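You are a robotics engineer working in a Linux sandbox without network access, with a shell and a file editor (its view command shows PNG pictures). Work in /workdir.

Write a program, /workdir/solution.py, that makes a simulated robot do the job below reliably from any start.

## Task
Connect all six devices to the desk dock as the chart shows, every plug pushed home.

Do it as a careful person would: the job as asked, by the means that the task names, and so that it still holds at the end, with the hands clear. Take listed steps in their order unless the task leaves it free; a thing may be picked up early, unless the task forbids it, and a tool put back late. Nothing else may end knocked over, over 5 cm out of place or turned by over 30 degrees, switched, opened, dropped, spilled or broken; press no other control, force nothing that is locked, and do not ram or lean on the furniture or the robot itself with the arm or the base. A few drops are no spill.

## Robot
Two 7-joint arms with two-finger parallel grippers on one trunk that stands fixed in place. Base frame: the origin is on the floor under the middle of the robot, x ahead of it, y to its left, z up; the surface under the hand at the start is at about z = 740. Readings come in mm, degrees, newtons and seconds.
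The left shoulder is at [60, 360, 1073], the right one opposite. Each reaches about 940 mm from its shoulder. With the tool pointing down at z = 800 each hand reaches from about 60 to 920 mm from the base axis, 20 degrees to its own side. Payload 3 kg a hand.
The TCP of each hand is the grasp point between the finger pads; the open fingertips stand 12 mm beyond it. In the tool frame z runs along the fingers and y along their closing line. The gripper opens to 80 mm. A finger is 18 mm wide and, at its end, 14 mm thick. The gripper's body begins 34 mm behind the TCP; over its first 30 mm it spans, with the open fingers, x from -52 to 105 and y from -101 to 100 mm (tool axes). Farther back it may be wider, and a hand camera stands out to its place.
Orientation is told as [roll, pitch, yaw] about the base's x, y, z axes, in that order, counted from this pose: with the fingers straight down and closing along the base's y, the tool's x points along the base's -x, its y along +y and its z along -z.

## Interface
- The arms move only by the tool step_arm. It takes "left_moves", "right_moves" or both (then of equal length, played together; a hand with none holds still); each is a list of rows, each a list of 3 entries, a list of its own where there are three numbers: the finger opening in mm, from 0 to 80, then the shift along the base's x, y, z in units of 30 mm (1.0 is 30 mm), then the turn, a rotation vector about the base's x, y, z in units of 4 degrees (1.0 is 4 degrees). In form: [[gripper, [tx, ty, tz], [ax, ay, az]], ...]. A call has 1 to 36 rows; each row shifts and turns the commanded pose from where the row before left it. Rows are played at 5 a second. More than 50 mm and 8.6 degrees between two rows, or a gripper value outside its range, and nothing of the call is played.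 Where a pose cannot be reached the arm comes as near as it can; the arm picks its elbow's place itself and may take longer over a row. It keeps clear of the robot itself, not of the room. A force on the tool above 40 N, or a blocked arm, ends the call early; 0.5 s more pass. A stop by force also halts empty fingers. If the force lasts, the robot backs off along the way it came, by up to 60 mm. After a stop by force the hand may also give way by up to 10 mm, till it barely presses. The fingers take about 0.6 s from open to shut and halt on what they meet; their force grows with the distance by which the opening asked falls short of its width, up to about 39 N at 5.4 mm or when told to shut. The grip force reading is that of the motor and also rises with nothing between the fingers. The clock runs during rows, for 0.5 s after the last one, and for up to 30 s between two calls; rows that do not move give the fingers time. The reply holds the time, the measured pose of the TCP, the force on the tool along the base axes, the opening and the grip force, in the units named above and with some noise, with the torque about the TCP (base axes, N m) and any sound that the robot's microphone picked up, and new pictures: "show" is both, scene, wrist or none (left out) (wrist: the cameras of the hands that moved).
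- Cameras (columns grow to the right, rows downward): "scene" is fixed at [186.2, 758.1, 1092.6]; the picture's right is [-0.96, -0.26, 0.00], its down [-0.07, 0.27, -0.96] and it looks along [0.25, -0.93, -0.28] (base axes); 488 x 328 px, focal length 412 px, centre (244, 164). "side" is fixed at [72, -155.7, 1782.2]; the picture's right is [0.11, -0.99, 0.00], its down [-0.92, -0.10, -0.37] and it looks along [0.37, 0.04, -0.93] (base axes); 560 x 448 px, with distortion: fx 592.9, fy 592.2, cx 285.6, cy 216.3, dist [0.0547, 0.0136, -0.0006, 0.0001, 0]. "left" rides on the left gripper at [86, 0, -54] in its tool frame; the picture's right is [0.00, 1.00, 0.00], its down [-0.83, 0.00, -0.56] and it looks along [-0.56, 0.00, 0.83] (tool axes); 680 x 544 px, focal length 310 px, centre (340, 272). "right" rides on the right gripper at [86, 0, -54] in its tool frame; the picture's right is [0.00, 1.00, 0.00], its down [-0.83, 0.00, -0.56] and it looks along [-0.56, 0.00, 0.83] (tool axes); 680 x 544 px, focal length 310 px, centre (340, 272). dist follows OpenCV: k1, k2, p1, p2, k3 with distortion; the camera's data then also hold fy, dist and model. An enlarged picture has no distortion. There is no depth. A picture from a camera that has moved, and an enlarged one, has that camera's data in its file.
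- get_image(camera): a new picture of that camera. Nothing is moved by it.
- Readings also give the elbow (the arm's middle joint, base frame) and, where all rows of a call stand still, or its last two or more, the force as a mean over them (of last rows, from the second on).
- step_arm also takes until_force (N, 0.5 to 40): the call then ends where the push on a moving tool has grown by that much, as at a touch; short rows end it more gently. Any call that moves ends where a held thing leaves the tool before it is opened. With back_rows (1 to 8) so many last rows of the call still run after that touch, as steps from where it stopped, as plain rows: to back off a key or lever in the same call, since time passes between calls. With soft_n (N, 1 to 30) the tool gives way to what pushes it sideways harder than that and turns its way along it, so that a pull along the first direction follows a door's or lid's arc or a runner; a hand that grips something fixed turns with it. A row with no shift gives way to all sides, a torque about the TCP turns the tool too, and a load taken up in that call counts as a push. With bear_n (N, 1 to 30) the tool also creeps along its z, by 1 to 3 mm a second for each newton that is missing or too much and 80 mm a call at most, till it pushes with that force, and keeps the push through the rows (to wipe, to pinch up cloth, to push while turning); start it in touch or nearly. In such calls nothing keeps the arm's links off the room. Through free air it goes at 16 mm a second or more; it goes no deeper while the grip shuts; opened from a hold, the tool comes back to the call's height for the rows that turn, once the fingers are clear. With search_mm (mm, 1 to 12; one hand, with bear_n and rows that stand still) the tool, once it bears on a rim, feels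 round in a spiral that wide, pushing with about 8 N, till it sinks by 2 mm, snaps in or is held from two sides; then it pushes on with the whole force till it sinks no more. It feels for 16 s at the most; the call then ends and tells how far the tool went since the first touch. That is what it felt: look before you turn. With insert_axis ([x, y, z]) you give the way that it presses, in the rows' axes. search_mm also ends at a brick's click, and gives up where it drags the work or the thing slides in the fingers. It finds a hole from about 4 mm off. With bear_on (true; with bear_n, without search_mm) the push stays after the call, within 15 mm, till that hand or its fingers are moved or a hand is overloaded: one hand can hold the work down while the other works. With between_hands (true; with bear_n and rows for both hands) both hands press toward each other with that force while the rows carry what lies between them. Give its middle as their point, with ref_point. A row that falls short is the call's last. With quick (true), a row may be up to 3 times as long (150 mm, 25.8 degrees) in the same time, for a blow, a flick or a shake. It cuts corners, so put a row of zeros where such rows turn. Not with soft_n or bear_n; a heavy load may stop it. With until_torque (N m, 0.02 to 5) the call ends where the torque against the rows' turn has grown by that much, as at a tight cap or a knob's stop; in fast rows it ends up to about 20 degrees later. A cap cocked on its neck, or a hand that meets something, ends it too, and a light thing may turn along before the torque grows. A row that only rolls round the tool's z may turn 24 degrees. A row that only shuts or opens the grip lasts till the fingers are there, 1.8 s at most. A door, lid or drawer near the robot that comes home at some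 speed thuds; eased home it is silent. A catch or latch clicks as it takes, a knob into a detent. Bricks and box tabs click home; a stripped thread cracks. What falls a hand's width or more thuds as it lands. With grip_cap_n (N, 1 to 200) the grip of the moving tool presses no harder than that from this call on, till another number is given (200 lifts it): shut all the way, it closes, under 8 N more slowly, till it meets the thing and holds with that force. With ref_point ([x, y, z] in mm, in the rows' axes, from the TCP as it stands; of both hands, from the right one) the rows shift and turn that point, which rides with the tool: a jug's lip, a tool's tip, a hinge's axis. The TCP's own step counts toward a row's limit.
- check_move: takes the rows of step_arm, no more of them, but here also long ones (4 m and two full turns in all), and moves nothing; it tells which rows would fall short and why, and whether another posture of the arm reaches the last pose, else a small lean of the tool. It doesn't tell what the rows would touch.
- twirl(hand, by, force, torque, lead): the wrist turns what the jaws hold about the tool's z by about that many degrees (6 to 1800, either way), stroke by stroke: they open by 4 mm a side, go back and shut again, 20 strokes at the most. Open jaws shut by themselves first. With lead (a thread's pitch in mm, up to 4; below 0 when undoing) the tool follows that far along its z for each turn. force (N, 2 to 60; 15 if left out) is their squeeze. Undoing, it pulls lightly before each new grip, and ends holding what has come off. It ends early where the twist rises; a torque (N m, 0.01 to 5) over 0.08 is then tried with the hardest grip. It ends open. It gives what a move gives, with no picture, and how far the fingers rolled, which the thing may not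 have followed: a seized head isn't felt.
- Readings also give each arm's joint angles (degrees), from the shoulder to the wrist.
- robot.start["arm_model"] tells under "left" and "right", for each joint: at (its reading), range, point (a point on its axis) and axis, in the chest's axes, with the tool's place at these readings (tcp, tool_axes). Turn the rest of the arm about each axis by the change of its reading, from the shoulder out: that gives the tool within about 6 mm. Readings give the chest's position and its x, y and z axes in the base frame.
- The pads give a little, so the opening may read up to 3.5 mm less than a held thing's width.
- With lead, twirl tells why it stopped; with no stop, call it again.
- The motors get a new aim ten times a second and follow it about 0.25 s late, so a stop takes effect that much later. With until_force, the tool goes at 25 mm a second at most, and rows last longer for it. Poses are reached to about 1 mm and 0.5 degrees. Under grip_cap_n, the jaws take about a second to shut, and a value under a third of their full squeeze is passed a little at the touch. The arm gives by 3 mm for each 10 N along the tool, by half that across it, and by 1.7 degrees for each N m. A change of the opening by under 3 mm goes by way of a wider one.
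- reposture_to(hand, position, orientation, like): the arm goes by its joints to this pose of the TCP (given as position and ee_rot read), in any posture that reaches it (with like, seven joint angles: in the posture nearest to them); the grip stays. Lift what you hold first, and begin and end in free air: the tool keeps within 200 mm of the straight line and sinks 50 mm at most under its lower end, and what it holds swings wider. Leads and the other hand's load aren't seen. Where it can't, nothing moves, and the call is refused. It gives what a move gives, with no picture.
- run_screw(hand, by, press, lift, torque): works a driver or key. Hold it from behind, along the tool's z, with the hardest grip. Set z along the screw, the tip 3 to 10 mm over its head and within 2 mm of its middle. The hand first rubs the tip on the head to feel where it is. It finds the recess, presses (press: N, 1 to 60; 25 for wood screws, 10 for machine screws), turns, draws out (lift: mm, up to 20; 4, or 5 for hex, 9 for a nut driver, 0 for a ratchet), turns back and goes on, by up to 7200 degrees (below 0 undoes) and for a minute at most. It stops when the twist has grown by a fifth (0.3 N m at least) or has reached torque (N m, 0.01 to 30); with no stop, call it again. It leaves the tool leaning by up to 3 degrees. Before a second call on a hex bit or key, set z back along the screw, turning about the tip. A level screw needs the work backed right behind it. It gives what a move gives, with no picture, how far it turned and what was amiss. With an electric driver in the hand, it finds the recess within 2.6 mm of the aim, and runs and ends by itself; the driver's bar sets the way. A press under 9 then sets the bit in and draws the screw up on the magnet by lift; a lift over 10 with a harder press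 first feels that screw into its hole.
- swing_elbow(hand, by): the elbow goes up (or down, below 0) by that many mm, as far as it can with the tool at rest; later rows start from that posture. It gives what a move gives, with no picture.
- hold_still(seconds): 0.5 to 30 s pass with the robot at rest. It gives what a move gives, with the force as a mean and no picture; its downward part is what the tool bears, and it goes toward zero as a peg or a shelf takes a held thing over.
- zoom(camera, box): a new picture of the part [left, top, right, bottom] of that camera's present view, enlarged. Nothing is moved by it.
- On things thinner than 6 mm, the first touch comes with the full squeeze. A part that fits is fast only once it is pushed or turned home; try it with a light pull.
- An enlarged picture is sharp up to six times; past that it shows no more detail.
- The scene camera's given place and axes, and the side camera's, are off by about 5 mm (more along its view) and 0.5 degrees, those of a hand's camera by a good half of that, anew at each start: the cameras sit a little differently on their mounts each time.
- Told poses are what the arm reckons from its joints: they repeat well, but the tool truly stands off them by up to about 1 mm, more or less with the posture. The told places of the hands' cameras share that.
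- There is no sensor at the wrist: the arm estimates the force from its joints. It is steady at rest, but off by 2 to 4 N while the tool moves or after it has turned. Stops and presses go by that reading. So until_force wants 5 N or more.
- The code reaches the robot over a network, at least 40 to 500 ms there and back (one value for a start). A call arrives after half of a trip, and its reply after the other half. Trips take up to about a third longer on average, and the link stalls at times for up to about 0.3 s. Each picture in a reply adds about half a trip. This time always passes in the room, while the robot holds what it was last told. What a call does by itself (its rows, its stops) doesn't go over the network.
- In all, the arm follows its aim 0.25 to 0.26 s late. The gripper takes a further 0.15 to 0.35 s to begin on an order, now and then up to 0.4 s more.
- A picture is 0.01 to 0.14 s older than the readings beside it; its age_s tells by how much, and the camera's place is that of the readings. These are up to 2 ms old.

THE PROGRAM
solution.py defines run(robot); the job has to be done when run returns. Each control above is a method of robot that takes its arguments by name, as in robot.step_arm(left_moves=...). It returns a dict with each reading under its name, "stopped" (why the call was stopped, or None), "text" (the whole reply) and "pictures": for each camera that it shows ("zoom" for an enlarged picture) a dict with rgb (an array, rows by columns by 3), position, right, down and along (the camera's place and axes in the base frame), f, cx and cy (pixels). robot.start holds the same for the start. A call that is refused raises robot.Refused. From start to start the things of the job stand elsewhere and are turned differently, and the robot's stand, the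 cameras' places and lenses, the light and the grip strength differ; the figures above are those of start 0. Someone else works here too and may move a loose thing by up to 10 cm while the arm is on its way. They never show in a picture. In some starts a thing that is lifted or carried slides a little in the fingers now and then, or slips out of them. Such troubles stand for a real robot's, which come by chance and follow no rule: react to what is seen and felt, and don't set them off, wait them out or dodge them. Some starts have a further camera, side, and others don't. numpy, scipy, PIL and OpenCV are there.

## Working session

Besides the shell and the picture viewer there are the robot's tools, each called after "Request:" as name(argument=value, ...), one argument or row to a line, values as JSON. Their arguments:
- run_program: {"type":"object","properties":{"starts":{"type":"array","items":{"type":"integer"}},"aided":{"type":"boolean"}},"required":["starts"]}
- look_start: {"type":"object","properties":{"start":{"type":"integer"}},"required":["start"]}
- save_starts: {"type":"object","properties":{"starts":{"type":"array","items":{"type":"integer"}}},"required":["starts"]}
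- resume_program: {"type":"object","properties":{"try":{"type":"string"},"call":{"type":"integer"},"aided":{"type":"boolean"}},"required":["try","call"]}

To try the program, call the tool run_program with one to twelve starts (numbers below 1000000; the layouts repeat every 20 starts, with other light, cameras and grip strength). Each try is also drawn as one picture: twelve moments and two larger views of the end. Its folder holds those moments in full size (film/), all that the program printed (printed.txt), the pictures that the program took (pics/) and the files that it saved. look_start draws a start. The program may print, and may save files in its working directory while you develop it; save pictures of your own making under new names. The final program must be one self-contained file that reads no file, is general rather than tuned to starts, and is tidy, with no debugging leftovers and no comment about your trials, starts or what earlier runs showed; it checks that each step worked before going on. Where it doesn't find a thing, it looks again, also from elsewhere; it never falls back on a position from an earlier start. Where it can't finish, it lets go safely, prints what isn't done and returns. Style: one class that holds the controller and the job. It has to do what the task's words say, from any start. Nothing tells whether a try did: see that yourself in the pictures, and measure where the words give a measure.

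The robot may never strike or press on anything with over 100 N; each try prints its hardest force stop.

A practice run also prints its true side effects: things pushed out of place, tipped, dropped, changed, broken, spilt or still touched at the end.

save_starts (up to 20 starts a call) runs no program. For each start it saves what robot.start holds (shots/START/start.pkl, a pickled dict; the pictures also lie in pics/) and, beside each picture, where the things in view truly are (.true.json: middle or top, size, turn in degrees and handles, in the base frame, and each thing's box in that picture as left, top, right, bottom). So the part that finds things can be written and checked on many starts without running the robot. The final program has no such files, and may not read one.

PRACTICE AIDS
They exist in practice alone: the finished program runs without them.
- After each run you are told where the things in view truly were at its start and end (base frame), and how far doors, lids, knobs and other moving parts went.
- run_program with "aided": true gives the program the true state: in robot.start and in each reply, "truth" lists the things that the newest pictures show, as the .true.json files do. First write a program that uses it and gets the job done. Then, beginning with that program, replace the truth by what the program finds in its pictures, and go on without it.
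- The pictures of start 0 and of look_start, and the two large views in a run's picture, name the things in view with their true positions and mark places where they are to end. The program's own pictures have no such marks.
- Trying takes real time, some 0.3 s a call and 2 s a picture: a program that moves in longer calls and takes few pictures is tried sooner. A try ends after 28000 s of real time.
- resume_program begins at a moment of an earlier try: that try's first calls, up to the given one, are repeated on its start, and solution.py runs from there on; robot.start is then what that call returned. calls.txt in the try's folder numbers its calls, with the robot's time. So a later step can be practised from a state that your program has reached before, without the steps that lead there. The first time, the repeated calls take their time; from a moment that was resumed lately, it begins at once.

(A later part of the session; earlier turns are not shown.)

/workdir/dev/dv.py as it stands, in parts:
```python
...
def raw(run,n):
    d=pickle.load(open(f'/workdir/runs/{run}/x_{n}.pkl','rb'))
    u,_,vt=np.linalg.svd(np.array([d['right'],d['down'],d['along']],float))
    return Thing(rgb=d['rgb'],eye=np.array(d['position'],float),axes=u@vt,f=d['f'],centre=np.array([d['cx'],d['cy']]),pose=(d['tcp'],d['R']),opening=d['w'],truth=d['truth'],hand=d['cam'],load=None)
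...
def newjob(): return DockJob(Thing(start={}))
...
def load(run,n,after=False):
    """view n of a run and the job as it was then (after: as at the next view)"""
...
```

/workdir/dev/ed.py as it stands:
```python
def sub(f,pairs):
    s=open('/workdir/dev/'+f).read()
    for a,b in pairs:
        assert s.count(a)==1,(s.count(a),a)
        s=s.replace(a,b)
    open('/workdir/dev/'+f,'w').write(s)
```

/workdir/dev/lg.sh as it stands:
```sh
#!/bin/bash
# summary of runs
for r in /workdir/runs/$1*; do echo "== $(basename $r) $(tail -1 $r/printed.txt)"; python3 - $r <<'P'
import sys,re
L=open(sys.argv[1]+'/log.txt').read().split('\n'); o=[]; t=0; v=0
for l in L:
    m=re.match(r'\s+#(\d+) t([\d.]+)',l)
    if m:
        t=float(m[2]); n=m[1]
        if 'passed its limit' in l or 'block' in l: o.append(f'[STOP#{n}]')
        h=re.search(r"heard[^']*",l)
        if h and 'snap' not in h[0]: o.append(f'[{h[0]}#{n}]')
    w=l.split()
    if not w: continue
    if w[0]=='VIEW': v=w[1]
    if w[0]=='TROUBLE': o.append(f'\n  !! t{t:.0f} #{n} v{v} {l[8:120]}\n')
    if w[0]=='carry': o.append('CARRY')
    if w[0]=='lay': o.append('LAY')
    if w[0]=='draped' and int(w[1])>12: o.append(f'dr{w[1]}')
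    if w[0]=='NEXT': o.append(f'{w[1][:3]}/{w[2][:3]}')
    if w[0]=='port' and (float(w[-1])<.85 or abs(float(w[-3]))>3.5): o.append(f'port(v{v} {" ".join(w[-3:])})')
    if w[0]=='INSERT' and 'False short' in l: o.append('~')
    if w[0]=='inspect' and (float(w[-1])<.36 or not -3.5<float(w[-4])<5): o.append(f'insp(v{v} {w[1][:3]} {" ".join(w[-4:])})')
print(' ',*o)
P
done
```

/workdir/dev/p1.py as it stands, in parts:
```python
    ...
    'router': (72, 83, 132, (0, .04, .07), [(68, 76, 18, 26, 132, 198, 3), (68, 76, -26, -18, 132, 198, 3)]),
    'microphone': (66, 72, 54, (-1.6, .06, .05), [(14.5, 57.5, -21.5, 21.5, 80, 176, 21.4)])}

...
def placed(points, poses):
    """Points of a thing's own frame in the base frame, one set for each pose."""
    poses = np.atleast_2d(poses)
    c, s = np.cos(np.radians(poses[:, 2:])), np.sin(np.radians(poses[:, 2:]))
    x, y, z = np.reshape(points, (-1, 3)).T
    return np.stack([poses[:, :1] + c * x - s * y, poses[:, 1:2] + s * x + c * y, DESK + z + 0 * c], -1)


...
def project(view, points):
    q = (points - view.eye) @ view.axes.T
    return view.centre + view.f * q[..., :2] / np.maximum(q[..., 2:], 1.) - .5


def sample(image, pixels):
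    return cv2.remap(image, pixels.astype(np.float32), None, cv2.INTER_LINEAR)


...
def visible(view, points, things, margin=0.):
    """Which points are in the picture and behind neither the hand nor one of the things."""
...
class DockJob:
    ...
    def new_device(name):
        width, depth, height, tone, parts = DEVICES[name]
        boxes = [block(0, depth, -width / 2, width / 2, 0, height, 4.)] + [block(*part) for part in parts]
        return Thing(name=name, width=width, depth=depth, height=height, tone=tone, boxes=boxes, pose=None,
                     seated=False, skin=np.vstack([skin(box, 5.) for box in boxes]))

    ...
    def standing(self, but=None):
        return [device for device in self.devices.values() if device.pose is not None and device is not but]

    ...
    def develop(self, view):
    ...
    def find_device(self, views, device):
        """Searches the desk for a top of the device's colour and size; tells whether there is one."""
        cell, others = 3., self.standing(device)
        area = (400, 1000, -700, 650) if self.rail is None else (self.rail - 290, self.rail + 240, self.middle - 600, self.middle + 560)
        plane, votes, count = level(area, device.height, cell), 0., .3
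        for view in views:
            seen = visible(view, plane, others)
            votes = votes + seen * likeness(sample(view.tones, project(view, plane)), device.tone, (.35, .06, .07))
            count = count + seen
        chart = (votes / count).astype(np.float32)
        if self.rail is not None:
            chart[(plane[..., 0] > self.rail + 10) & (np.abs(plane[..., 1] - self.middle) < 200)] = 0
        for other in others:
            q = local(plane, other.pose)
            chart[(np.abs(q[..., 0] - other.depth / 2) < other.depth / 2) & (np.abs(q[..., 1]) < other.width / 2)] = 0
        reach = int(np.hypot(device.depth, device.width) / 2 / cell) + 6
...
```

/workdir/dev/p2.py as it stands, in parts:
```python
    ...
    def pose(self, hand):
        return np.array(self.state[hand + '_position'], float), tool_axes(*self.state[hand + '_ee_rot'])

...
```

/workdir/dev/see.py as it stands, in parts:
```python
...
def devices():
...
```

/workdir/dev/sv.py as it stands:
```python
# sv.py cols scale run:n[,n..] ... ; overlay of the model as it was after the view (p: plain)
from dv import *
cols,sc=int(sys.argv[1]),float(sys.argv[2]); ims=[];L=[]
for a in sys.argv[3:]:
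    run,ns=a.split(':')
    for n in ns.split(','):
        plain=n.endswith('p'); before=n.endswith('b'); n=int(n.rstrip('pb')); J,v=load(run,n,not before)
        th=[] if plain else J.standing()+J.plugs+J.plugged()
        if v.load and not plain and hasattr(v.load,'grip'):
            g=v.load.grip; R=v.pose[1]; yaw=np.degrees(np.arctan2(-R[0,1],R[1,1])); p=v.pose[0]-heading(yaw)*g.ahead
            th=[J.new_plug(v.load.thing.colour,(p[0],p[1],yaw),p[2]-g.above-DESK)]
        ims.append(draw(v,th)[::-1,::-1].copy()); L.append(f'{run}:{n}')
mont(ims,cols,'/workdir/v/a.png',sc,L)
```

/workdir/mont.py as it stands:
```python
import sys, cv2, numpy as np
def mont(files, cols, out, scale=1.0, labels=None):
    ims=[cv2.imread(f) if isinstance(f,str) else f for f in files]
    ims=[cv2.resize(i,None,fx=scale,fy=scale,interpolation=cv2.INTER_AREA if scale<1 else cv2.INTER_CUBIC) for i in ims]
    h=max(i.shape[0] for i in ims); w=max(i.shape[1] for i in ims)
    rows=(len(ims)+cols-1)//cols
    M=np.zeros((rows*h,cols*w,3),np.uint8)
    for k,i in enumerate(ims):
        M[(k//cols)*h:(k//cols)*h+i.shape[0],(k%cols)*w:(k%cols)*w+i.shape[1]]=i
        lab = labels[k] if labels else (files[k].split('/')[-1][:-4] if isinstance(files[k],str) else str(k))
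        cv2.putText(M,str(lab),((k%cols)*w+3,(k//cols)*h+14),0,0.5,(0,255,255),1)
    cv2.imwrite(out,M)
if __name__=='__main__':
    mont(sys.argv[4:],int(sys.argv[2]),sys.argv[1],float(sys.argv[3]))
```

Request:
run_program(
  starts=[42,44,46,47,48,49,50,51],
)

```text
start 42: the program ran to its end; ended at 428 s after 263 calls; force stops 0; side effects: none; picture: runs/018_start42/film.png
truly, at the start (base frame, mm): yellow lead middle [432.0, 244.0, 743.0]; yellow plug middle [571.0, 65.0, 747.0], turned -87.0 degrees; yellow plug middle [545.0, 435.0, 747.0], turned -86.0 degrees; blue lead middle [426.0, 237.0, 743.0]; blue plug middle [499.0, 106.0, 745.0], turned -100.0 degrees; blue plug middle [539.0, 334.0, 745.0], turned -102.0 degrees; black lead middle [542.0, 276.0, 744.0]; black plug middle [545.0, 205.0, 745.0], turned -118.0 degrees; green lead middle [457.0, -87.0, 746.0]; green plug middle [519.0, -41.0, 746.0], turned -89.0 degrees; green plug middle [528.0, -122.0, 746.0], turned -82.0 degrees; red lead middle [492.0, -129.0, 742.0]; red plug middle [584.0, -13.0, 745.0], turned -90.0 degrees; red plug middle [586.0, -245.0, 745.0], turned -89.0 degrees; white lead middle [391.0, -171.0, 742.0]; white plug middle [470.0, 39.0, 745.0], turned -77.0 degrees
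truly, at the end (base frame, mm): yellow lead middle [529.0, 240.0, 749.0]; yellow plug middle [645.0, 59.0, 768.0], turned -90.0 degrees; yellow plug middle [645.0, 419.0, 768.0], turned -90.0 degrees; blue lead middle [543.0, 217.0, 754.0]; blue plug middle [643.0, 97.0, 768.0], turned -90.0 degrees; blue plug middle [628.0, 339.0, 768.0], turned -90.0 degrees; black lead middle [574.0, 204.0, 751.0]; black plug middle [643.0, 135.0, 768.0], turned -90.0 degrees; green lead middle [582.0, -102.0, 763.0]; green plug middle [645.0, -55.0, 768.0], turned -90.0 degrees; green plug middle [650.0, -149.0, 768.0], turned -90.0 degrees; red lead middle [555.0, -135.0, 752.0]; red plug middle [642.0, -17.0, 767.0], turned -90.0 degrees; red plug middle [652.0, -250.0, 768.0], turned -90.0 degrees; white lead middle [513.0, -161.0, 749.0]; white plug middle [643.0, 21.0, 768.0], turned -90.0 degrees
t 427.7 views 55 calls 263

start 44: the program ran to its end; ended at 467 s after 266 calls; force stops 1, the hardest at 40 N; side effects: none; picture: runs/018_start44/film.png
truly, at the start (base frame, mm): yellow lead middle [335.0, 135.0, 742.0]; yellow plug middle [466.0, -48.0, 747.0], turned -89.0 degrees; yellow plug middle [458.0, 323.0, 747.0], turned -89.0 degrees; blue lead middle [338.0, 106.0, 742.0]; blue plug middle [448.0, 5.0, 745.0], turned -82.0 degrees; blue plug middle [414.0, 233.0, 745.0], turned -83.0 degrees; black lead middle [409.0, 140.0, 744.0]; black plug middle [429.0, 73.0, 745.0], turned -104.0 degrees; green lead middle [375.0, -222.0, 743.0]; green plug middle [430.0, -164.0, 745.0], turned -78.0 degrees; green plug middle [449.0, -254.0, 745.0], turned -78.0 degrees; red lead middle [338.0, -213.0, 742.0]; red plug middle [456.0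, -123.0, 745.0], turned -104.0 degrees; red plug middle [402.0, -347.0, 745.0], turned -104.0 degrees; white lead middle [307.0, -290.0, 742.0]; white plug middle [381.0, -79.0, 745.0], turned -76.0 degrees
truly, at the end (base frame, mm): yellow lead middle [417.0, 142.0, 749.0]; yellow plug middle [545.0, -41.0, 768.0], turned -90.0 degrees; yellow plug middle [545.0, 327.0, 768.0], turned -90.0 degrees; blue lead middle [442.0, 111.0, 753.0]; blue plug middle [543.0, -3.0, 768.0], turned -90.0 degrees; blue plug middle [527.0, 231.0, 768.0], turned -90.0 degrees; black lead middle [467.0, 90.0, 752.0]; black plug middle [543.0, 35.0, 768.0], turned -89.0 degrees; green lead middle [483.0, -205.0, 764.0]; green plug middle [545.0, -155.0, 768.0], turned -90.0 degrees; green plug middle [550.0, -254.0, 768.0], turned -90.0 degrees; red lead middle [456.0, -235.0, 752.0]; red plug middle [542.0, -117.0, 768.0], turned -90.0 degrees; red plug middle [552.0, -351.0, 768.0], turned -90.0 degrees; white lead middle [412.0, -265.0, 749.0]; white plug middle [543.0, -79.0, 768.0], turned -90.0 degrees
t 467.1 views 54 calls 266

start 46: the program ran to its end; ended at 536 s after 296 calls; force stops 1, the hardest at 40 N; side effects: none; picture: runs/018_start46/film.png
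truly, at the start (base frame, mm): yellow lead middle [350.0, 183.0, 742.0]; yellow plug middle [480.0, 0.0, 747.0], turned -89.0 degrees; yellow plug middle [472.0, 371.0, 747.0], turned -89.0 degrees; blue lead middle [373.0, 135.0, 742.0]; blue plug middle [498.0, 52.0, 745.0], turned -73.0 degrees; blue plug middle [429.0, 273.0, 745.0], turned -73.0 degrees; black lead middle [421.0, 157.0, 744.0]; black plug middle [457.0, 97.0, 745.0], turned -89.0 degrees; green lead middle [373.0, -149.0, 743.0]; green plug middle [449.0, -123.0, 745.0], turned -106.0 degrees; green plug middle [425.0, -211.0, 745.0], turned -106.0 degrees; red lead middle [342.0, -200.0, 743.0]; red plug middle [422.0, -85.0, 746.0], turned -90.0 degrees; red plug middle [449.0, -308.0, 745.0], turned -89.0 degrees; white lead middle [357.0, -219.0, 743.0]; white plug middle [499.0, -45.0, 745.0], turned -95.0 degrees
truly, at the end (base frame, mm): yellow lead middle [415.0, 198.0, 748.0]; yellow plug middle [544.0, 14.0, 768.0], turned -93.0 degrees; yellow plug middle [544.0, 382.0, 768.0], turned -89.0 degrees; blue lead middle [440.0, 159.0, 752.0]; blue plug middle [543.0, 51.0, 768.0], turned -90.0 degrees; blue plug middle [528.0, 271.0, 768.0], turned -90.0 degrees; black lead middle [467.0, 140.0, 751.0]; black plug middle [542.0, 89.0, 768.0], turned -89.0 degrees; green lead middle [481.0, -148.0, 763.0]; green plug middle [545.0, -101.0, 768.0], turned -90.0 degrees; green plug middle [550.0, -192.0, 768.0], turned -89.0 degrees; red lead middle [452.0, -178.0, 754.0]; red plug middle [541.0, -63.0, 768.0], turned -89.0 degrees; red plug middle [551.0, -291.0, 768.0], turned -96.0 degrees; white lead middle [427.0, -202.0, 749.0]; white plug middle [543.0, -25.0, 768.0], turned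 -90.0 degrees
392 s: the right hand falls short
t 535.6 views 56 calls 296

start 47: the program ran to its end; ended at 529 s after 315 calls; force stops 1, the hardest at 40 N; side effects: none; picture: runs/018_start47/film.png
truly, at the start (base frame, mm): yellow lead middle [274.0, 212.0, 740.0]; yellow plug middle [341.0, -2.0, 747.0], turned -106.0 degrees; yellow plug middle [446.0, 354.0, 747.0], turned -106.0 degrees; blue lead middle [393.0, 163.0, 742.0]; blue plug middle [488.0, 47.0, 745.0], turned -90.0 degrees; blue plug middle [488.0, 278.0, 745.0], turned -90.0 degrees; black lead middle [450.0, 138.0, 744.0]; black plug middle [488.0, 79.0, 745.0], turned -87.0 degrees; green lead middle [376.0, -174.0, 743.0]; green plug middle [438.0, -122.0, 745.0], turned -85.0 degrees; green plug middle [446.0, -214.0, 745.0], turned -85.0 degrees; red lead middle [374.0, -182.0, 742.0]; red plug middle [480.0, -79.0, 745.0], turned -97.0 degrees; red plug middle [452.0, -308.0, 745.0], turned -97.0 degrees; white lead middle [318.0, -233.0, 742.0]; white plug middle [425.0, -36.0, 745.0], turned -85.0 degrees
truly, at the end (base frame, mm): yellow lead middle [416.0, 186.0, 749.0]; yellow plug middle [545.0, 6.0, 768.0], turned -90.0 degrees; yellow plug middle [545.0, 371.0, 768.0], turned -90.0 degrees; blue lead middle [440.0, 152.0, 751.0]; blue plug middle [543.0, 44.0, 767.0], turned -90.0 degrees; blue plug middle [527.0, 266.0, 768.0], turned -89.0 degrees; black lead middle [471.0, 130.0, 751.0]; black plug middle [543.0, 82.0, 768.0], turned -90.0 degrees; green lead middle [482.0, -153.0, 762.0]; green plug middle [545.0, -108.0, 768.0], turned -90.0 degrees; green plug middle [550.0, -197.0, 768.0], turned -90.0 degrees; red lead middle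 [456.0, -188.0, 752.0]; red plug middle [542.0, -70.0, 768.0], turned -90.0 degrees; red plug middle [552.0, -303.0, 768.0], turned -90.0 degrees; white lead middle [412.0, -215.0, 749.0]; white plug middle [543.0, -32.0, 768.0], turned -90.0 degrees
362 s: the yellow port of the router is not where it was
t 528.5 views 62 calls 315

start 48: the program ran to its end; ended at 584 s after 304 calls; force stops 0; side effects: none; picture: runs/018_start48/film.png
truly, at the start (base frame, mm): yellow lead middle [273.0, 162.0, 739.0]; yellow plug middle [420.0, -7.0, 747.0], turned -83.0 degrees; yellow plug middle [375.0, 362.0, 747.0], turned -83.0 degrees; blue lead middle [347.0, 177.0, 742.0]; blue plug middle [447.0, 67.0, 745.0], turned -87.0 degrees; blue plug middle [436.0, 297.0, 745.0], turned -87.0 degrees; black lead middle [434.0, 166.0, 744.0]; black plug middle [467.0, 104.0, 745.0], turned -92.0 degrees; green lead middle [391.0, -187.0, 743.0]; green plug middle [457.0, -144.0, 745.0], turned -91.0 degrees; green plug middle [456.0, -214.0, 745.0], turned -73.0 degrees; red lead middle [389.0, -186.0, 742.0]; red plug middle [479.0, -72.0, 745.0], turned -90.0 degrees; red plug middle [486.0, -301.0, 745.0], turned -93.0 degrees; white lead middle [362.0, -209.0, 742.0]; white plug middle [498.0, -31.0, 745.0], turned -94.0 degrees
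truly, at the end (base frame, mm): yellow lead middle [417.0, 189.0, 748.0]; yellow plug middle [545.0, 9.0, 768.0], turned -90.0 degrees; yellow plug middle [545.0, 377.0, 768.0], turned -90.0 degrees; blue lead middle [441.0, 158.0, 753.0]; blue plug middle [543.0, 47.0, 768.0], turned -90.0 degrees; blue plug middle [528.0, 277.0, 768.0], turned -90.0 degrees; black lead middle [465.0, 137.0, 751.0]; black plug middle [543.0, 85.0, 768.0], turned -90.0 degrees; green lead middle [481.0, -146.0, 763.0]; green plug middle [545.0, -105.0, 768.0], turned -90.0 degrees; green plug middle [550.0, -185.0, 768.0], turned -89.0 degrees; red lead middle [455.0, -184.0, 752.0]; red plug middle [542.0, -67.0, 768.0], turned -90.0 degrees; red plug middle [552.0, -298.0, 768.0], turned -90.0 degrees; white lead middle [410.0, -208.0, 749.0]; white plug middle [543.0, -29.0, 768.0], turned -90.0 degrees
t 584.3 views 81 calls 304

start 49: the program ran to its end; ended at 494 s after 284 calls; force stops 1, the hardest at 40 N; side effects: none; picture: runs/018_start49/film.png
truly, at the start (base frame, mm): yellow lead middle [297.0, 126.0, 742.0]; yellow plug middle [422.0, -60.0, 747.0], turned -90.0 degrees; yellow plug middle [422.0, 311.0, 747.0], turned -90.0 degrees; blue lead middle [346.0, 124.0, 742.0]; blue plug middle [408.0, -12.0, 745.0], turned -105.0 degrees; blue plug middle [467.0, 212.0, 745.0], turned -105.0 degrees; black lead middle [393.0, 98.0, 744.0]; black plug middle [426.0, 35.0, 745.0], turned -92.0 degrees; green lead middle [388.0, -189.0, 743.0]; green plug middle [457.0, -149.0, 745.0], turned -95.0 degrees; green plug middle [450.0, -240.0, 745.0], turned -95.0 degrees; red lead middle [347.0, -236.0, 742.0]; red plug middle [419.0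, -107.0, 745.0], turned -80.0 degrees; red plug middle [458.0, -335.0, 745.0], turned -80.0 degrees; white lead middle [317.0, -237.0, 742.0]; white plug middle [489.0, -80.0, 745.0], turned -103.0 degrees
truly, at the end (base frame, mm): yellow lead middle [416.0, 141.0, 749.0]; yellow plug middle [545.0, -38.0, 768.0], turned -90.0 degrees; yellow plug middle [545.0, 326.0, 768.0], turned -90.0 degrees; blue lead middle [440.0, 105.0, 752.0]; blue plug middle [543.0, 0.0, 768.0], turned -90.0 degrees; blue plug middle [528.0, 215.0, 768.0], turned -90.0 degrees; black lead middle [468.0, 83.0, 751.0]; black plug middle [543.0, 38.0, 768.0], turned -90.0 degrees; green lead middle [482.0, -199.0, 764.0]; green plug middle [545.0, -152.0, 768.0], turned -90.0 degrees; green plug middle [550.0, -245.0, 768.0], turned -90.0 degrees; red lead middle [456.0, -231.0, 752.0]; red plug middle [542.0, -114.0, 768.0], turned -90.0 degrees; red plug middle [552.0, -348.0, 768.0], turned -90.0 degrees; white lead middle [407.0, -265.0, 750.0]; white plug middle [543.0, -76.0, 768.0], turned -90.0 degrees
t 493.6 views 56 calls 284

start 50: the program ran to its end; ended at 1417 s after 527 calls; force stops 0; side effects: none; picture: runs/018_start50/film.png
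truly, at the start (base frame, mm): yellow lead middle [406.0, 95.0, 742.0]; yellow plug middle [581.0, -44.0, 747.0], turned -72.0 degrees; yellow plug middle [469.0, 309.0, 747.0], turned -72.0 degrees; blue lead middle [441.0, 126.0, 742.0]; blue plug middle [537.0, 12.0, 745.0], turned -89.0 degrees; blue plug middle [534.0, 243.0, 745.0], turned -89.0 degrees; black lead middle [504.0, 129.0, 744.0]; black plug middle [526.0, 62.0, 745.0], turned -102.0 degrees; green lead middle [523.0, -262.0, 743.0]; green plug middle [572.0, -199.0, 745.0], turned -72.0 degrees; green plug middle [600.0, -286.0, 745.0], turned -72.0 degrees; red lead middle [488.0, -212.0, 742.0]; red plug middle [612.0, -130.0, 745.0], turned -108.0 degrees; red plug middle [542.0, -350.0, 745.0], turned -108.0 degrees; white lead middle [416.0, -273.0, 742.0]; white plug middle [549.0, -93.0, 745.0], turned -93.0 degrees
truly, at the end (base frame, mm): yellow lead middle [520.0, 146.0, 748.0]; yellow plug middle [645.0, -41.0, 768.0], turned -90.0 degrees; yellow plug middle [645.0, 340.0, 768.0], turned -90.0 degrees; blue lead middle [545.0, 117.0, 752.0]; blue plug middle [643.0, -3.0, 768.0], turned -90.0 degrees; blue plug middle [628.0, 242.0, 768.0], turned -90.0 degrees; black lead middle [566.0, 84.0, 753.0]; black plug middle [643.0, 35.0, 768.0], turned -90.0 degrees; green lead middle [581.0, -197.0, 764.0]; green plug middle [646.0, -155.0, 768.0], turned -90.0 degrees; green plug middle [651.0, -239.0, 768.0], turned -90.0 degrees; red lead middle [504.0, -211.0, 748.0]; red plug middle [642.0, -117.0, 768.0], turned -90.0 degrees; red plug middle [542.0, -350.0, 745.0], turned -109.0 degrees; white lead middle [506.0, -261.0, 750.0]; white plug middle [643.0, -79.0, 768.0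], turned -88.0 degrees
552 s: the microphone is not to be seen
788 s: the microphone is not to be seen
974 s: the microphone is not to be seen
1158 s: the microphone is not to be seen
1340 s: the microphone is not to be seen
Not done: the red plug in the microphone.
t 1416.6 views 235 calls 527

start 51: the program ran to its end; ended at 469 s after 283 calls; force stops 0; side effects: none; picture: runs/018_start51/film.png
truly, at the start (base frame, mm): yellow lead middle [351.0, 149.0, 742.0]; yellow plug middle [480.0, -35.0, 747.0], turned -89.0 degrees; yellow plug middle [474.0, 336.0, 747.0], turned -89.0 degrees; blue lead middle [380.0, 112.0, 742.0]; blue plug middle [476.0, -3.0, 745.0], turned -91.0 degrees; blue plug middle [475.0, 228.0, 745.0], turned -89.0 degrees; black lead middle [405.0, 113.0, 744.0]; black plug middle [431.0, 46.0, 745.0], turned -99.0 degrees; green lead middle [421.0, -199.0, 743.0]; green plug middle [490.0, -157.0, 745.0], turned -94.0 degrees; green plug middle [484.0, -249.0, 745.0], turned -94.0 degrees; red lead middle [350.0, -238.0, 742.0]; red plug middle [413.0, -103.0, 745.0], turned -76.0 degrees; red plug middle [467.0, -328.0, 745.0], turned -76.0 degrees; white lead middle [339.0, -292.0, 743.0]; white plug middle [496.0, -115.0, 745.0], turned -98.0 degrees
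truly, at the end (base frame, mm): yellow lead middle [418.0, 133.0, 749.0]; yellow plug middle [545.0, -50.0, 768.0], turned -90.0 degrees; yellow plug middle [545.0, 321.0, 768.0], turned -90.0 degrees; blue lead middle [440.0, 96.0, 752.0]; blue plug middle [543.0, -12.0, 768.0], turned -90.0 degrees; blue plug middle [527.0, 209.0, 768.0], turned -92.0 degrees; black lead middle [466.0, 72.0, 750.0]; black plug middle [543.0, 26.0, 768.0], turned -90.0 degrees; green lead middle [483.0, -214.0, 764.0]; green plug middle [545.0, -164.0, 768.0], turned -90.0 degrees; green plug middle [550.0, -263.0, 768.0], turned -90.0 degrees; red lead middle [453.0, -242.0, 752.0]; red plug middle [542.0, -126.0, 768.0], turned -90.0 degrees; red plug middle [552.0, -358.0, 767.0], turned -90.0 degrees; white lead middle [413.0, -292.0, 750.0]; white plug middle [543.0, -88.0, 768.0], turned -90.0 degrees
t 468.9 views 56 calls 283
```

```bash
cd /workdir; dev/lg.sh 018
```

```text
== 018_start42 t 427.7 views 55 calls 263
  red/doc gre/doc whi/doc dr41 bla/doc blu/doc yel/doc blu/dri yel/rou red/mic whi/pro gre/spe
== 018_start44 t 467.1 views 54 calls 266
  [STOP#38] gre/doc red/doc whi/doc bla/doc blu/doc yel/doc yel/rou blu/dri whi/pro gre/spe red/mic
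== 018_start46 t 535.6 views 56 calls 296
  [STOP#16] CARRY bla/doc ~ blu/doc ~ yel/doc whi/doc ~ red/doc ~ gre/doc ~ whi/pro red/mic ~ ~ gre/spe 
  !! t392 #214 v38 the right hand falls short
 yel/rou ~ blu/dri gre/spe dr36 insp(v46 red 5.9 0.0 -8 0.43)
== 018_start47 t 528.5 views 62 calls 315
  [STOP#16] red/doc gre/doc whi/doc bla/doc blu/doc ~ ~ ~ ~ ~ ~ yel/doc blu/dri yel/rou dr20 
  !! t362 #212 v40 the yellow port of the router is not where it was
 LAY whi/pro red/mic gre/spe yel/rou
== 018_start48 t 584.3 views 81 calls 304
  gre/doc red/doc whi/doc bla/doc blu/doc yel/doc blu/dri yel/rou dr14 red/mic whi/pro gre/spe
== 018_start49 t 493.6 views 56 calls 284
  [STOP#15] CARRY gre/doc red/doc bla/doc blu/doc yel/doc dr43 ~ whi/doc gre/spe red/mic whi/pro blu/dri yel/rou
== 018_start50 t 1416.6 views 235 calls 527
  whi/doc dr23 red/doc gre/doc bla/doc blu/doc yel/doc blu/dri yel/rou red/mic 
  !! t552 #248 v76 the microphone is not to be seen
 gre/spe whi/pro red/mic 
  !! t788 #336 v116 the microphone is not to be seen
 red/mic 
  !! t974 #390 v152 the microphone is not to be seen
 red/mic 
  !! t1158 #444 v188 the microphone is not to be seen
 red/mic 
  !! t1340 #498 v224 the microphone is not to be seen

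== 018_start51 t 468.9 views 56 calls 283
  gre/doc whi/doc red/doc yel/doc LAY bla/doc blu/doc blu/dri yel/rou gre/spe red/mic whi/pro
```

```bash
cd /workdir; grep -nE "^(devices|confirm micro|TROUBLE|VIEW)" runs/018_start50/log.txt | head -40 | cut -c1-260; echo; grep -nE "^(devices|confirm|TROUBLE|pushed)" runs/018_start48/log.txt | head -40 | cut -c1-260
```

```text
3:VIEW 0 #2 cpu 1
4:VIEW 1 #3 cpu 1
7:VIEW 2 #5 cpu 1
8:VIEW 3 #6 cpu 1
11:VIEW 4 #8 cpu 2
12:VIEW 5 #9 cpu 2
13:devices dock[656.8 -60.    0.3] speaker[ 655.3 -248.7    9.4] projector[ 646.6 -451.6    0.4] drive[636.  221.9  12. ] power bank[612.7 135.7 -12. ] router[656.9 337.6   0. ] microphoneNone missing ['microphone']
16:VIEW 6 #11 cpu 9
17:VIEW 7 #12 cpu 9
18:devices dock[656.8 -60.    0.3] speaker[ 655.3 -248.7    9.4] projector[ 646.6 -451.6    0.4] drive[636.  221.9  12. ] power bank[612.7 135.7 -12. ] router[656.9 337.6   0. ] microphoneNone missing ['microphone']
21:VIEW 8 #14 cpu 11
22:VIEW 9 #15 cpu 11
23:devices dock[656.8 -60.    0.3] speaker[ 655.3 -248.7    9.4] projector[ 646.6 -451.6    0.4] drive[636.  221.9  12. ] power bank[612.7 135.7 -12. ] router[656.9 337.6   0. ] microphoneNone missing ['microphone']
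26:VIEW 10 #17 cpu 14
27:VIEW 11 #18 cpu 14
28:devices dock[656.8 -60.    0.3] speaker[ 655.3 -248.7    9.4] projector[ 646.6 -451.6    0.4] drive[636.  221.9  12. ] power bank[612.7 135.7 -12. ] router[656.9 337.6   0. ] microphoneNone missing ['microphone']
40:VIEW 12 #22 cpu 38
51:VIEW 13 #28 cpu 38
55:VIEW 14 #30 cpu 38
65:VIEW 15 #35 cpu 39
69:VIEW 16 #37 cpu 39
84:VIEW 17 #45 cpu 39
88:VIEW 18 #47 cpu 39
98:VIEW 19 #52 cpu 40
106:VIEW 20 #57 cpu 40
116:VIEW 21 #62 cpu 40
120:VIEW 22 #64 cpu 40
130:VIEW 23 #69 cpu 40
135:VIEW 24 #71 cpu 41
156:VIEW 25 #80 cpu 44
166:VIEW 26 #86 cpu 44
184:VIEW 27 #94 cpu 46
194:VIEW 28 #100 cpu 47
211:VIEW 29 #108 cpu 48
226:VIEW 30 #118 cpu 49
235:VIEW 31 #120 cpu 52
252:VIEW 32 #128 cpu 53
262:VIEW 33 #134 cpu 53
280:VIEW 34 #142 cpu 55
291:VIEW 35 #149 cpu 56

13:devices dock[556.8 -11.2  -0.3] speaker[ 532.8 -186.1    0.7] projector[ 528.8 -394.     3.5] drive[531.  271.7   2.9] power bank[539.6 192.6  -2. ] router[552.4 386.   -9.3] microphoneNone missing ['microphone']
18:devices dock[556.8 -11.2  -0.3] speaker[ 532.8 -186.1    0.7] projector[ 528.8 -394.     3.5] drive[531.  271.7   2.9] power bank[539.6 192.6  -2. ] router[552.4 386.   -9.3] microphoneNone missing ['microphone']
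23:devices dock[556.8 -11.2  -0.3] speaker[ 532.8 -186.1    0.7] projector[ 528.8 -394.     3.5] drive[531.  271.7   2.9] power bank[539.6 192.6  -2. ] router[552.4 386.   -9.3] microphoneNone missing ['microphone']
28:devices dock[556.8 -11.2  -0.3] speaker[ 532.8 -186.1    0.7] projector[ 528.8 -394.     3.5] drive[531.  271.7   2.9] power bank[539.6 192.6  -2. ] router[552.4 386.   -9.3] microphoneNone missing ['microphone']
41:confirm dock [556.8 -11.2  -0.3] -> [557.2 -10.4  -0.3] 0.65
47:pushed dock short 8.2 [-0.9, 1.0, 1.0] True
52:confirm dock [556.6 -10.4   0. ] -> [557.  -11.8  -0.3] 0.65
56:confirm drive [531.  271.7   2.9] -> [526.4 270.5   5.4] 0.56
62:pushed drive short -0.1 [-1.8, -0.6, -0.6] True
67:confirm drive [541.7 270.5   0. ] -> [540.9 275.3   0.4] 0.6
71:confirm power bank [539.6 192.6  -2. ] -> [539.8 193.4  -3.6] 0.64
75:confirm router [552.4 386.   -9.3] -> [551.8 386.   -8.6] 0.74
80:pushed router short -1.4 [-7.8, 0.5, -0.6] False
85:confirm router [557. 386.   0.] -> [558.4 376.4   0. ] 0.72
93:confirm projector [ 528.8 -394.     3.5] -> [ 528.8 -394.     2.4] 0.77
98:pushed projector short -0.7 [-2.9, -0.5, 0.4] True
103:confirm projector [ 547.3 -394.     0. ] -> [ 546.3 -392.    -0.9] 0.77
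107:confirm speaker [ 532.8 -186.1    0.7] -> [ 531.2 -184.9   -0.6] 0.79
112:pushed speaker short -1.2 [-12.6, 1.0, 1.0] False
117:confirm speaker [ 561.8 -184.9    0. ] -> [ 562.2 -184.9   -0.3] 0.8
373:confirm dock [556.6 -11.4   0. ] -> [557.6 -11.4  -0.3] 0.62
378:confirm speaker [ 561.8 -184.9    0. ] -> [ 561.8 -185.5   -0.5] 0.68
379:confirm projector [ 547.3 -392.     0. ] -> [ 545.7 -392.8    0.4] 0.71
380:confirm drive [541.7 276.    0. ] -> [543.7 277.   -0.6] 0.6
381:confirm power bank [539.8 193.4  -3.6] -> [539.2 192.4  -1.7] 0.67
382:confirm router [557.  376.4   0. ] -> [558.  376.   -0.2] 0.64
383:devices dock[556.6 -11.4   0. ] speaker[ 561.8 -184.9    0. ] projector[ 547.3 -392.     0. ] drive[541.7 276.    0. ] power bank[539.8 193.4  -3.6] router[557.  376.4   0. ] microphoneNone missing ['microphone']
388:devices dock[556.6 -11.4   0. ] speaker[ 561.8 -184.9    0. ] projector[ 547.3 -392.     0. ] drive[541.7 276.    0. ] power bank[539.8 193.4  -3.6] router[557.  376.4   0. ] microphoneNone missing ['microphone']
393:devices dock[556.6 -11.4   0. ] speaker[ 561.8 -184.9    0. ] projector[ 547.3 -392.     0. ] drive[541.7 276.    0. ] power bank[539.8 193.4  -3.6] router[557.  376.4   0. ] microphoneNone missing ['microphone']
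398:devices dock[556.6 -11.4   0. ] speaker[ 561.8 -184.9    0. ] projector[ 547.3 -392.     0. ] drive[541.7 276.    0. ] power bank[539.8 193.4  -3.6] router[557.  376.4   0. ] microphoneNone missing ['microphone']
411:confirm dock [556.6 -11.4   0. ] -> [557.6 -11.4  -0.3] 0.62
416:confirm speaker [ 561.8 -184.9    0. ] -> [ 561.8 -186.1    0.3] 0.67
417:confirm projector [ 547.3 -392.     0. ] -> [ 545.7 -392.6    0.4] 0.71
418:confirm drive [541.7 276.    0. ] -> [543.7 277.   -0.6] 0.61
419:confirm power bank [539.8 193.4  -3.6] -> [539.2 192.4  -1.7] 0.67
420:confirm router [557.  376.4   0. ] -> [558.  376.   -0.2] 0.64
421:devices dock[556.6 -11.4   0. ] speaker[ 561.8 -184.9    0. ] projector[ 547.3 -392.     0. ] drive[541.7 276.    0. ] power bank[539.8 193.4  -3.6] router[557.  376.4   0. ] microphoneNone missing ['microphone']
426:devices dock[556.6 -11.4   0. ] speaker[ 561.8 -184.9    0. ] projector[ 547.3 -392.     0. ] drive[541.7 276.    0. ] power bank[539.8 193.4  -3.6] router[557.  376.4   0. ] microphoneNone missing ['microphone']
431:devices dock[556.6 -11.4   0. ] speaker[ 561.8 -184.9    0. ] projector[ 547.3 -392.     0. ] drive[541.7 276.    0. ] power bank[539.8 193.4  -3.6] router[557.  376.4   0. ] microphone[ 558.4 -301.8    3.1] missing []
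441:confirm microphone [ 558.4 -301.8    3.1] -> [ 558.2 -301.     4.2] 0.71
```

```bash
cd /workdir/dev; cat > td.py <<'E'
from dv import *
for run in sys.argv[1:]:
    vs=[]
    for n in range(6):
        J,v=load(run,n); vs.append(v)
    K,_=load(run,6); o=[]
    for name,d in J.devices.items():
        if d is J.dock: 
            ok=J.find_device(vs[:4],d) if 0 else 1; continue
        ok=J.find_device(vs,d); o.append(f'{name[:3]} {d.match:.2f},{d.quality:.2f}'+('' if ok else ' NO'))
    m=J.devices['microphone']
    if m.pose is None:
        for n in (12,30,50,80): 
            try:
                p=load(run,n)[0].devices['microphone'].pose
                if p is not None: m.pose=p; break
            except Exception: pass
    if m.pose is None: m.pose=np.array([648,-345,0.])
    T=[]
    for v in vs:
        pts=placed([(x,y,54) for x in (5,10,62,67) for y in (-27,-15,15,27)],m.pose); u=visible(v,pts,J.standing())[0]
        if u.sum()>3: T.append(np.median(sample(v.tones,project(v,pts))[0][u],0))
    print(run,*o,m.pose,*T,'grey',J.grey['right'])
E
python td.py 018_50 018_48 018_42 018_44 018_46 018_47 018_49 018_51 017_40 017_41 017_43 017_45; python sv.py 3 0.75 018_50:1p,3p,5p 018_48:1p,3p,5p
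```

```text
018_50 spe 0.61,0.79 pro 0.39,0.79 dri 0.65,0.67 pow 0.75,0.71 rou 0.71,0.67 mic 0.10,0.71 NO [ 648. -345.    0.] [-2.06  0.2   0.28] [-1.7   0.26  0.41] [-1.05  0.25  0.34] grey [4.89 0.09 0.07]
018_48 spe 0.69,0.69 pro 0.75,0.70 dri 0.64,0.64 pow 0.65,0.67 rou 0.74,0.62 mic 0.13,0.61 NO [ 566.56 -298.15    0.  ] [-1.84  0.06  0.13] [-1.91  0.1   0.1 ] [-1.72  0.06  0.07] grey [4.91 0.04 0.06]
018_42 spe 0.65,0.59 pro 0.71,0.65 dri 0.61,0.63 pow 0.62,0.66 rou 0.66,0.65 mic 0.41,0.55 [ 647.8  -252.2     1.67] [-1.77  0.09  0.05] [-1.73  0.08  0.05] [-1.62  0.07  0.04] grey [ 5.12  0.05 -0.01]
018_44 spe 0.68,0.75 pro 0.69,0.66 dri 0.71,0.70 pow 0.72,0.68 rou 0.71,0.64 mic 0.35,0.59 [ 549.  -351.     2.5] [-1.71  0.04  0.04] [-1.76  0.03  0.04] [-1.75  0.06  0.07] grey [ 5.31  0.02 -0.06]
018_46 spe 0.78,0.77 pro 0.77,0.81 dri 0.55,0.68 pow 0.69,0.71 rou 0.48,0.75 mic 0.18,0.63 NO [ 538.83 -295.35    3.5 ] [-1.96  0.12  0.14] [-1.8   0.08  0.1 ] [-1.8   0.1   0.09] grey [5.12 0.03 0.  ]
018_47 spe 0.69,0.69 pro 0.68,0.69 dri 0.63,0.63 pow 0.58,0.63 rou 0.69,0.68 mic 0.22,0.60 [ 543.22 -296.32  -15.06] [-1.89  0.09  0.1 ] [-1.87  0.04  0.11] [-1.81  0.1   0.08] grey [ 5.08  0.04 -0.05]
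018_49 spe 0.75,0.77 pro 0.70,0.70 dri 0.71,0.68 pow 0.70,0.67 rou 0.58,0.68 mic 0.29,0.62 [ 555.8  -345.8    -3.33] [-1.79  0.05  0.09] [-1.74  0.1   0.07] [-1.78  0.04  0.07] grey [ 5.    0.03 -0.01]
018_51 spe 0.77,0.74 pro 0.72,0.66 dri 0.64,0.68 pow 0.72,0.72 rou 0.69,0.66 mic 0.29,0.59 [ 552.2 -357.     0. ] [-1.88  0.09  0.11] [-1.65  0.03  0.07] [-1.69  0.03  0.08] grey [ 5.02  0.02 -0.01]
017_40 spe 0.71,0.81 pro 0.62,0.75 dri 0.67,0.62 pow 0.70,0.68 rou 0.63,0.72 mic 0.29,0.60 [ 534.8  -398.04   -4.89] [-1.85  0.1   0.11] [-1.72  0.08  0.08] [-1.82  0.09  0.05] grey [5.01 0.09 0.05]
017_41 spe 0.69,0.81 pro 0.72,0.74 dri 0.64,0.71 pow 0.71,0.75 rou 0.73,0.66 mic 0.24,0.62 [ 558.19 -355.08    8.39] [-1.93  0.11  0.12] [-1.82  0.1   0.11] [-1.78  0.09  0.1 ] grey [5.01 0.05 0.02]
017_43 spe 0.69,0.74 pro 0.57,0.63 dri 0.57,0.54 pow 0.56,0.62 rou 0.62,0.76 mic 0.26,0.56 [ 599.79 -397.72  -15.33] [-2.02  0.13  0.14] [-1.76  0.08  0.09] [-1.68  0.07  0.06] grey [ 5.03  0.07 -0.  ]
017_45 spe 0.71,0.78 pro 0.67,0.88 dri 0.68,0.58 pow 0.52,0.50 rou 0.65,0.66 mic 0.39,0.60 [ 588.   -350.      2.22] [-1.72  0.08  0.07] [-1.68  0.07  0.07] [-1.76  0.07  0.1 ] grey [5.15 0.06 0.03]
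```

View /workdir/v/a.png

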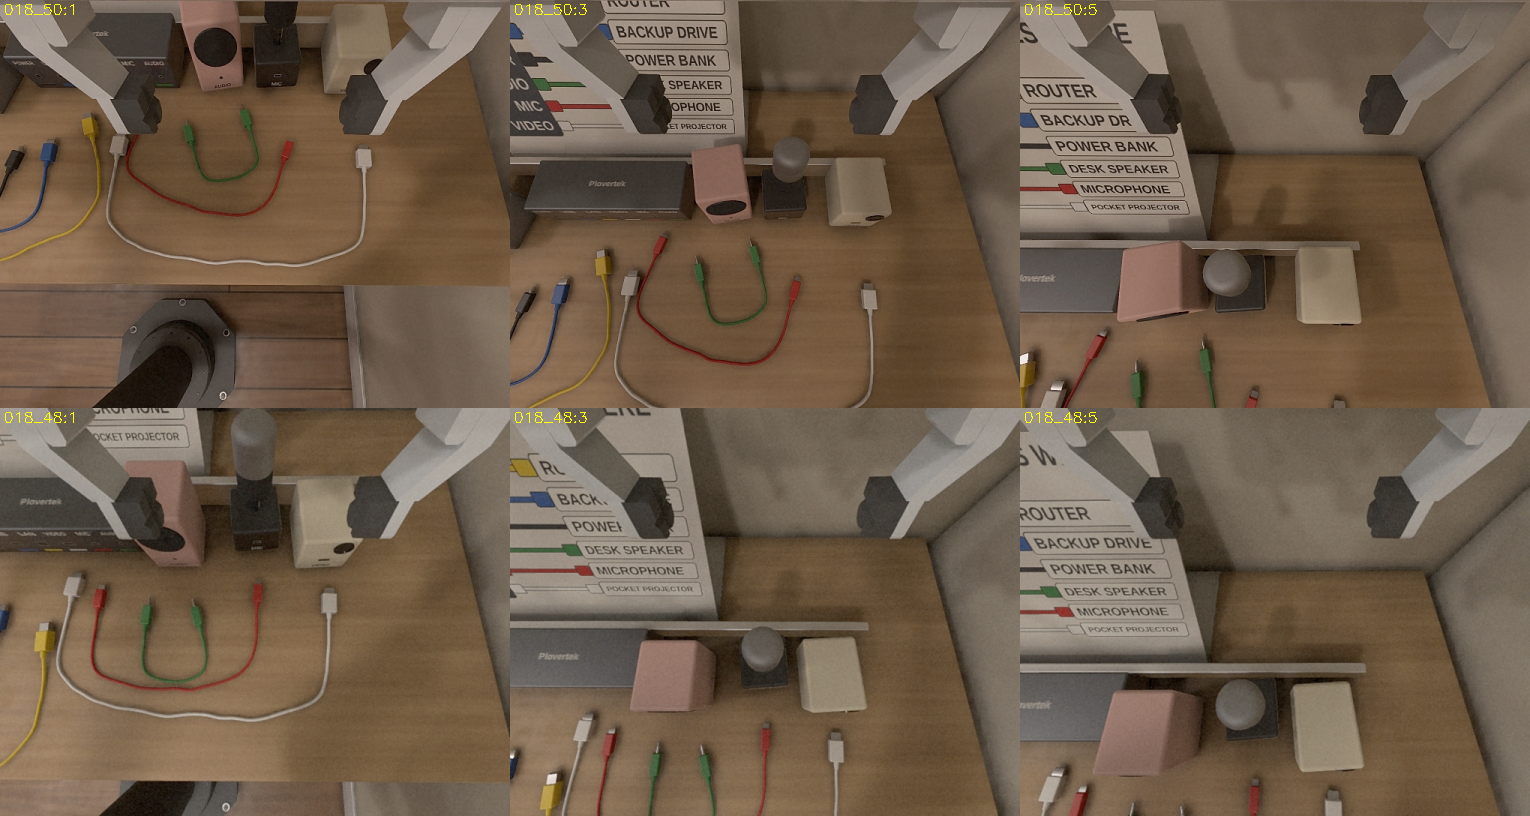

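```bash
cd /workdir/dev; python - <<'E'
from ed import sub
sub('p1.py',[
("(66, 72, 54, (-1.6, .06, .05),","(66, 72, 54, (-1.7, .09, .09),"),
("device.tone, (.35, .06, .07))","device.tone, (.4, .07, .08))"),
])
E
cat > td.py <<'E'
from dv import *
import copy
def views(run):
    if run[0]=='s':
        J=newjob(); vs=[J.develop(raw(run,n)) for n in('topl','ovl','topr','ovr')]; J.find_device(vs,J.dock); J.rail,J.middle=J.dock.pose[0]+92,J.dock.pose[1]
    else:
        vs=[]
        for n in range(6): J,v=load(run,n); vs.append(v)
    return J,vs
for run in sys.argv[1:]:
    J,vs=views(run); o=[]
    for name,d in J.devices.items():
        if d is J.dock: continue
        ok=J.find_device(vs,d); 
        if name[0]=='m' or d.match<.45 or d.quality<.52: o.append(f'{name[:3]} {d.match:.2f},{d.quality:.2f}'+('' if ok else ' NO'))
    F=[]
    for name in list(J.devices)[1:]:
        J.devices['x']=x=J.new_device(name); J.find_device(vs,x); F.append(f'{x.match:.2f},{x.quality:.2f}'); del J.devices['x']
    print(run,*o,J.devices['microphone'].pose,'| false',*F,flush=True)
E
(python td.py 018_50 018_48 018_42 018_44 018_46 018_47 018_49 018_51 017_40 017_41 017_43 017_45 s20 s21 s22 s23 > /tmp/a.txt &); python td.py $(for s in $(seq 24 39); do echo s$s; done) > /tmp/b.txt; sleep 45; cat /tmp/a.txt /tmp/b.txt
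```

```text
018_50 pro 0.44,0.79 mic 0.25,0.71 [ 660.4 -336.8    2.5] | false 0.08,0.45 0.33,0.24 0.30,0.36 0.18,0.38 0.22,0.43 0.08,0.29
018_48 mic 0.26,0.61 [ 558.6  -300.8     2.22] | false 0.05,0.37 0.45,0.22 0.29,0.35 0.18,0.38 0.24,0.41 0.09,0.34
018_42 mic 0.51,0.55 [ 647.8  -252.2     1.67] | false 0.09,0.49 0.45,0.17 0.17,0.34 0.14,0.34 0.24,0.29 0.12,0.22
018_44 mic 0.32,0.59 [ 549.  -351.     2.5] | false 0.09,0.38 0.41,0.19 0.31,0.38 0.22,0.25 0.27,0.46 0.14,0.27
018_46 mic 0.34,0.63 [ 538.43 -295.75    4.06] | false 0.04,0.31 0.34,0.18 0.24,0.45 0.23,0.43 0.23,0.43 0.15,0.30
018_47 mic 0.31,0.60 [ 543.22 -296.32  -15.06] | false 0.04,0.36 0.37,0.23 0.30,0.41 0.16,0.26 0.23,0.33 0.12,0.31
018_49 mic 0.36,0.62 [ 555.8  -345.8    -3.33] | false 0.07,0.32 0.22,0.34 0.33,0.42 0.17,0.24 0.21,0.31 0.11,0.27
018_51 mic 0.34,0.59 [ 552.2 -357.     0. ] | false 0.08,0.36 0.38,0.23 0.38,0.40 0.23,0.40 0.24,0.40 0.08,0.24
017_40 mic 0.41,0.60 [ 534.8  -398.04   -4.89] | false 0.09,0.36 0.35,0.30 0.37,0.40 0.19,0.37 0.21,0.39 0.10,0.37
017_41 mic 0.40,0.62 [ 558.2  -355.36    8.78] | false 0.07,0.51 0.45,0.21 0.31,0.39 0.19,0.34 0.26,0.35 0.10,0.24
017_43 mic 0.36,0.55 [ 597.79 -397.72  -13.67] | false 0.12,0.42 0.28,0.20 0.36,0.39 0.26,0.42 0.32,0.37 0.14,0.44
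017_45 pow 0.54,0.50 mic 0.46,0.60 [ 585.4  -350.8     4.44] | false 0.14,0.34 0.32,0.21 0.24,0.30 0.19,0.38 0.26,0.41 0.09,0.32
s20 mic 0.41,0.61 [ 533.4  -399.2    -3.89] | false 0.15,0.35 0.29,0.33 0.22,0.34 0.25,0.30 0.23,0.44 0.15,0.29
s21 mic 0.47,0.60 [ 559.   -355.76   11.  ] | false 0.13,0.42 0.31,0.25 0.24,0.43 0.25,0.33 0.31,0.44 0.10,0.35
s22 mic 0.27,0.65 [ 650.6  -250.6     1.11] | false 0.17,0.34 0.27,0.38 0.31,0.25 0.27,0.36 0.29,0.38 0.15,0.33
s24 mic 0.47,0.63 [ 549.8  -352.4     2.78] | false 0.15,0.29 0.36,0.22 0.25,0.33 0.24,0.18 0.31,0.49 0.11,0.28
s25 mic 0.48,0.62 [ 585.6  -350.      4.17] | false 0.12,0.31 0.32,0.13 0.26,0.32 0.20,0.33 0.27,0.41 0.12,0.33
s26 mic 0.43,0.65 [ 537.83 -294.95    5.44] | false 0.09,0.31 0.32,0.26 0.18,0.33 0.28,0.42 0.25,0.37 0.08,0.24
s27 mic 0.46,0.60 [ 543.82 -296.12  -15.06] | false 0.07,0.30 0.35,0.26 0.19,0.32 0.16,0.35 0.26,0.37 0.09,0.26
s28 mic 0.46,0.63 [ 558.8  -301.2     5.56] | false 0.06,0.35 0.32,0.25 0.17,0.30 0.24,0.41 0.25,0.35 0.10,0.30
s29 mic 0.41,0.62 [ 552.   -344.     -2.22] | false 0.13,0.34 0.28,0.22 0.24,0.40 0.27,0.22 0.20,0.40 0.14,0.28
s30 pro 0.44,0.59 mic 0.47,0.55 [ 659.   -337.      6.11] | false 0.19,0.40 0.32,0.21 0.23,0.32 0.28,0.32 0.30,0.26 0.13,0.32
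s31 mic 0.45,0.67 [ 550.  -357.2    2.5] | false 0.11,0.39 0.33,0.25 0.25,0.36 0.29,0.36 0.24,0.34 0.11,0.36
s32 mic 0.48,0.61 [ 566.6  -350.24   -2.67] | false 0.13,0.37 0.29,0.30 0.20,0.46 0.27,0.22 0.28,0.30 0.11,0.26
s33 pro 0.35,0.63 mic 0.53,0.57 [ 628.   -374.8     1.67] | false 0.18,0.41 0.28,0.26 0.29,0.33 0.18,0.45 0.30,0.34 0.18,0.52
s34 mic 0.56,0.65 [ 587.99 -248.48    5.06] | false 0.10,0.40 0.32,0.14 0.26,0.31 0.19,0.35 0.24,0.39 0.12,0.31
s35 pro 0.36,0.69 dri 0.53,0.50 mic 0.50,0.55 [ 664.23 -434.79    5.28] | false 0.18,0.34 0.31,0.23 0.19,0.32 0.21,0.29 0.34,0.35 0.21,0.48
s36 pro 0.33,0.72 pow 0.42,0.59 mic 0.40,0.65 [ 772.11 -376.16  -21.5 ] | false 0.19,0.38 0.25,0.25 0.24,0.35 0.30,0.26 0.32,0.48 0.17,0.35
s37 mic 0.44,0.62 [ 567.8 -348.4    0. ] | false 0.08,0.34 0.35,0.22 0.28,0.35 0.15,0.31 0.24,0.42 0.11,0.21
s38 mic 0.50,0.61 [ 602.   -291.     -1.67] | false 0.08,0.28 0.30,0.37 0.22,0.38 0.20,0.35 0.30,0.36 0.13,0.33
s39 mic 0.49,0.60 [ 613.4 -335.6   -2.5] | false 0.13,0.43 0.29,0.20 0.30,0.30 0.24,0.42 0.29,0.45 0.12,0.34
```

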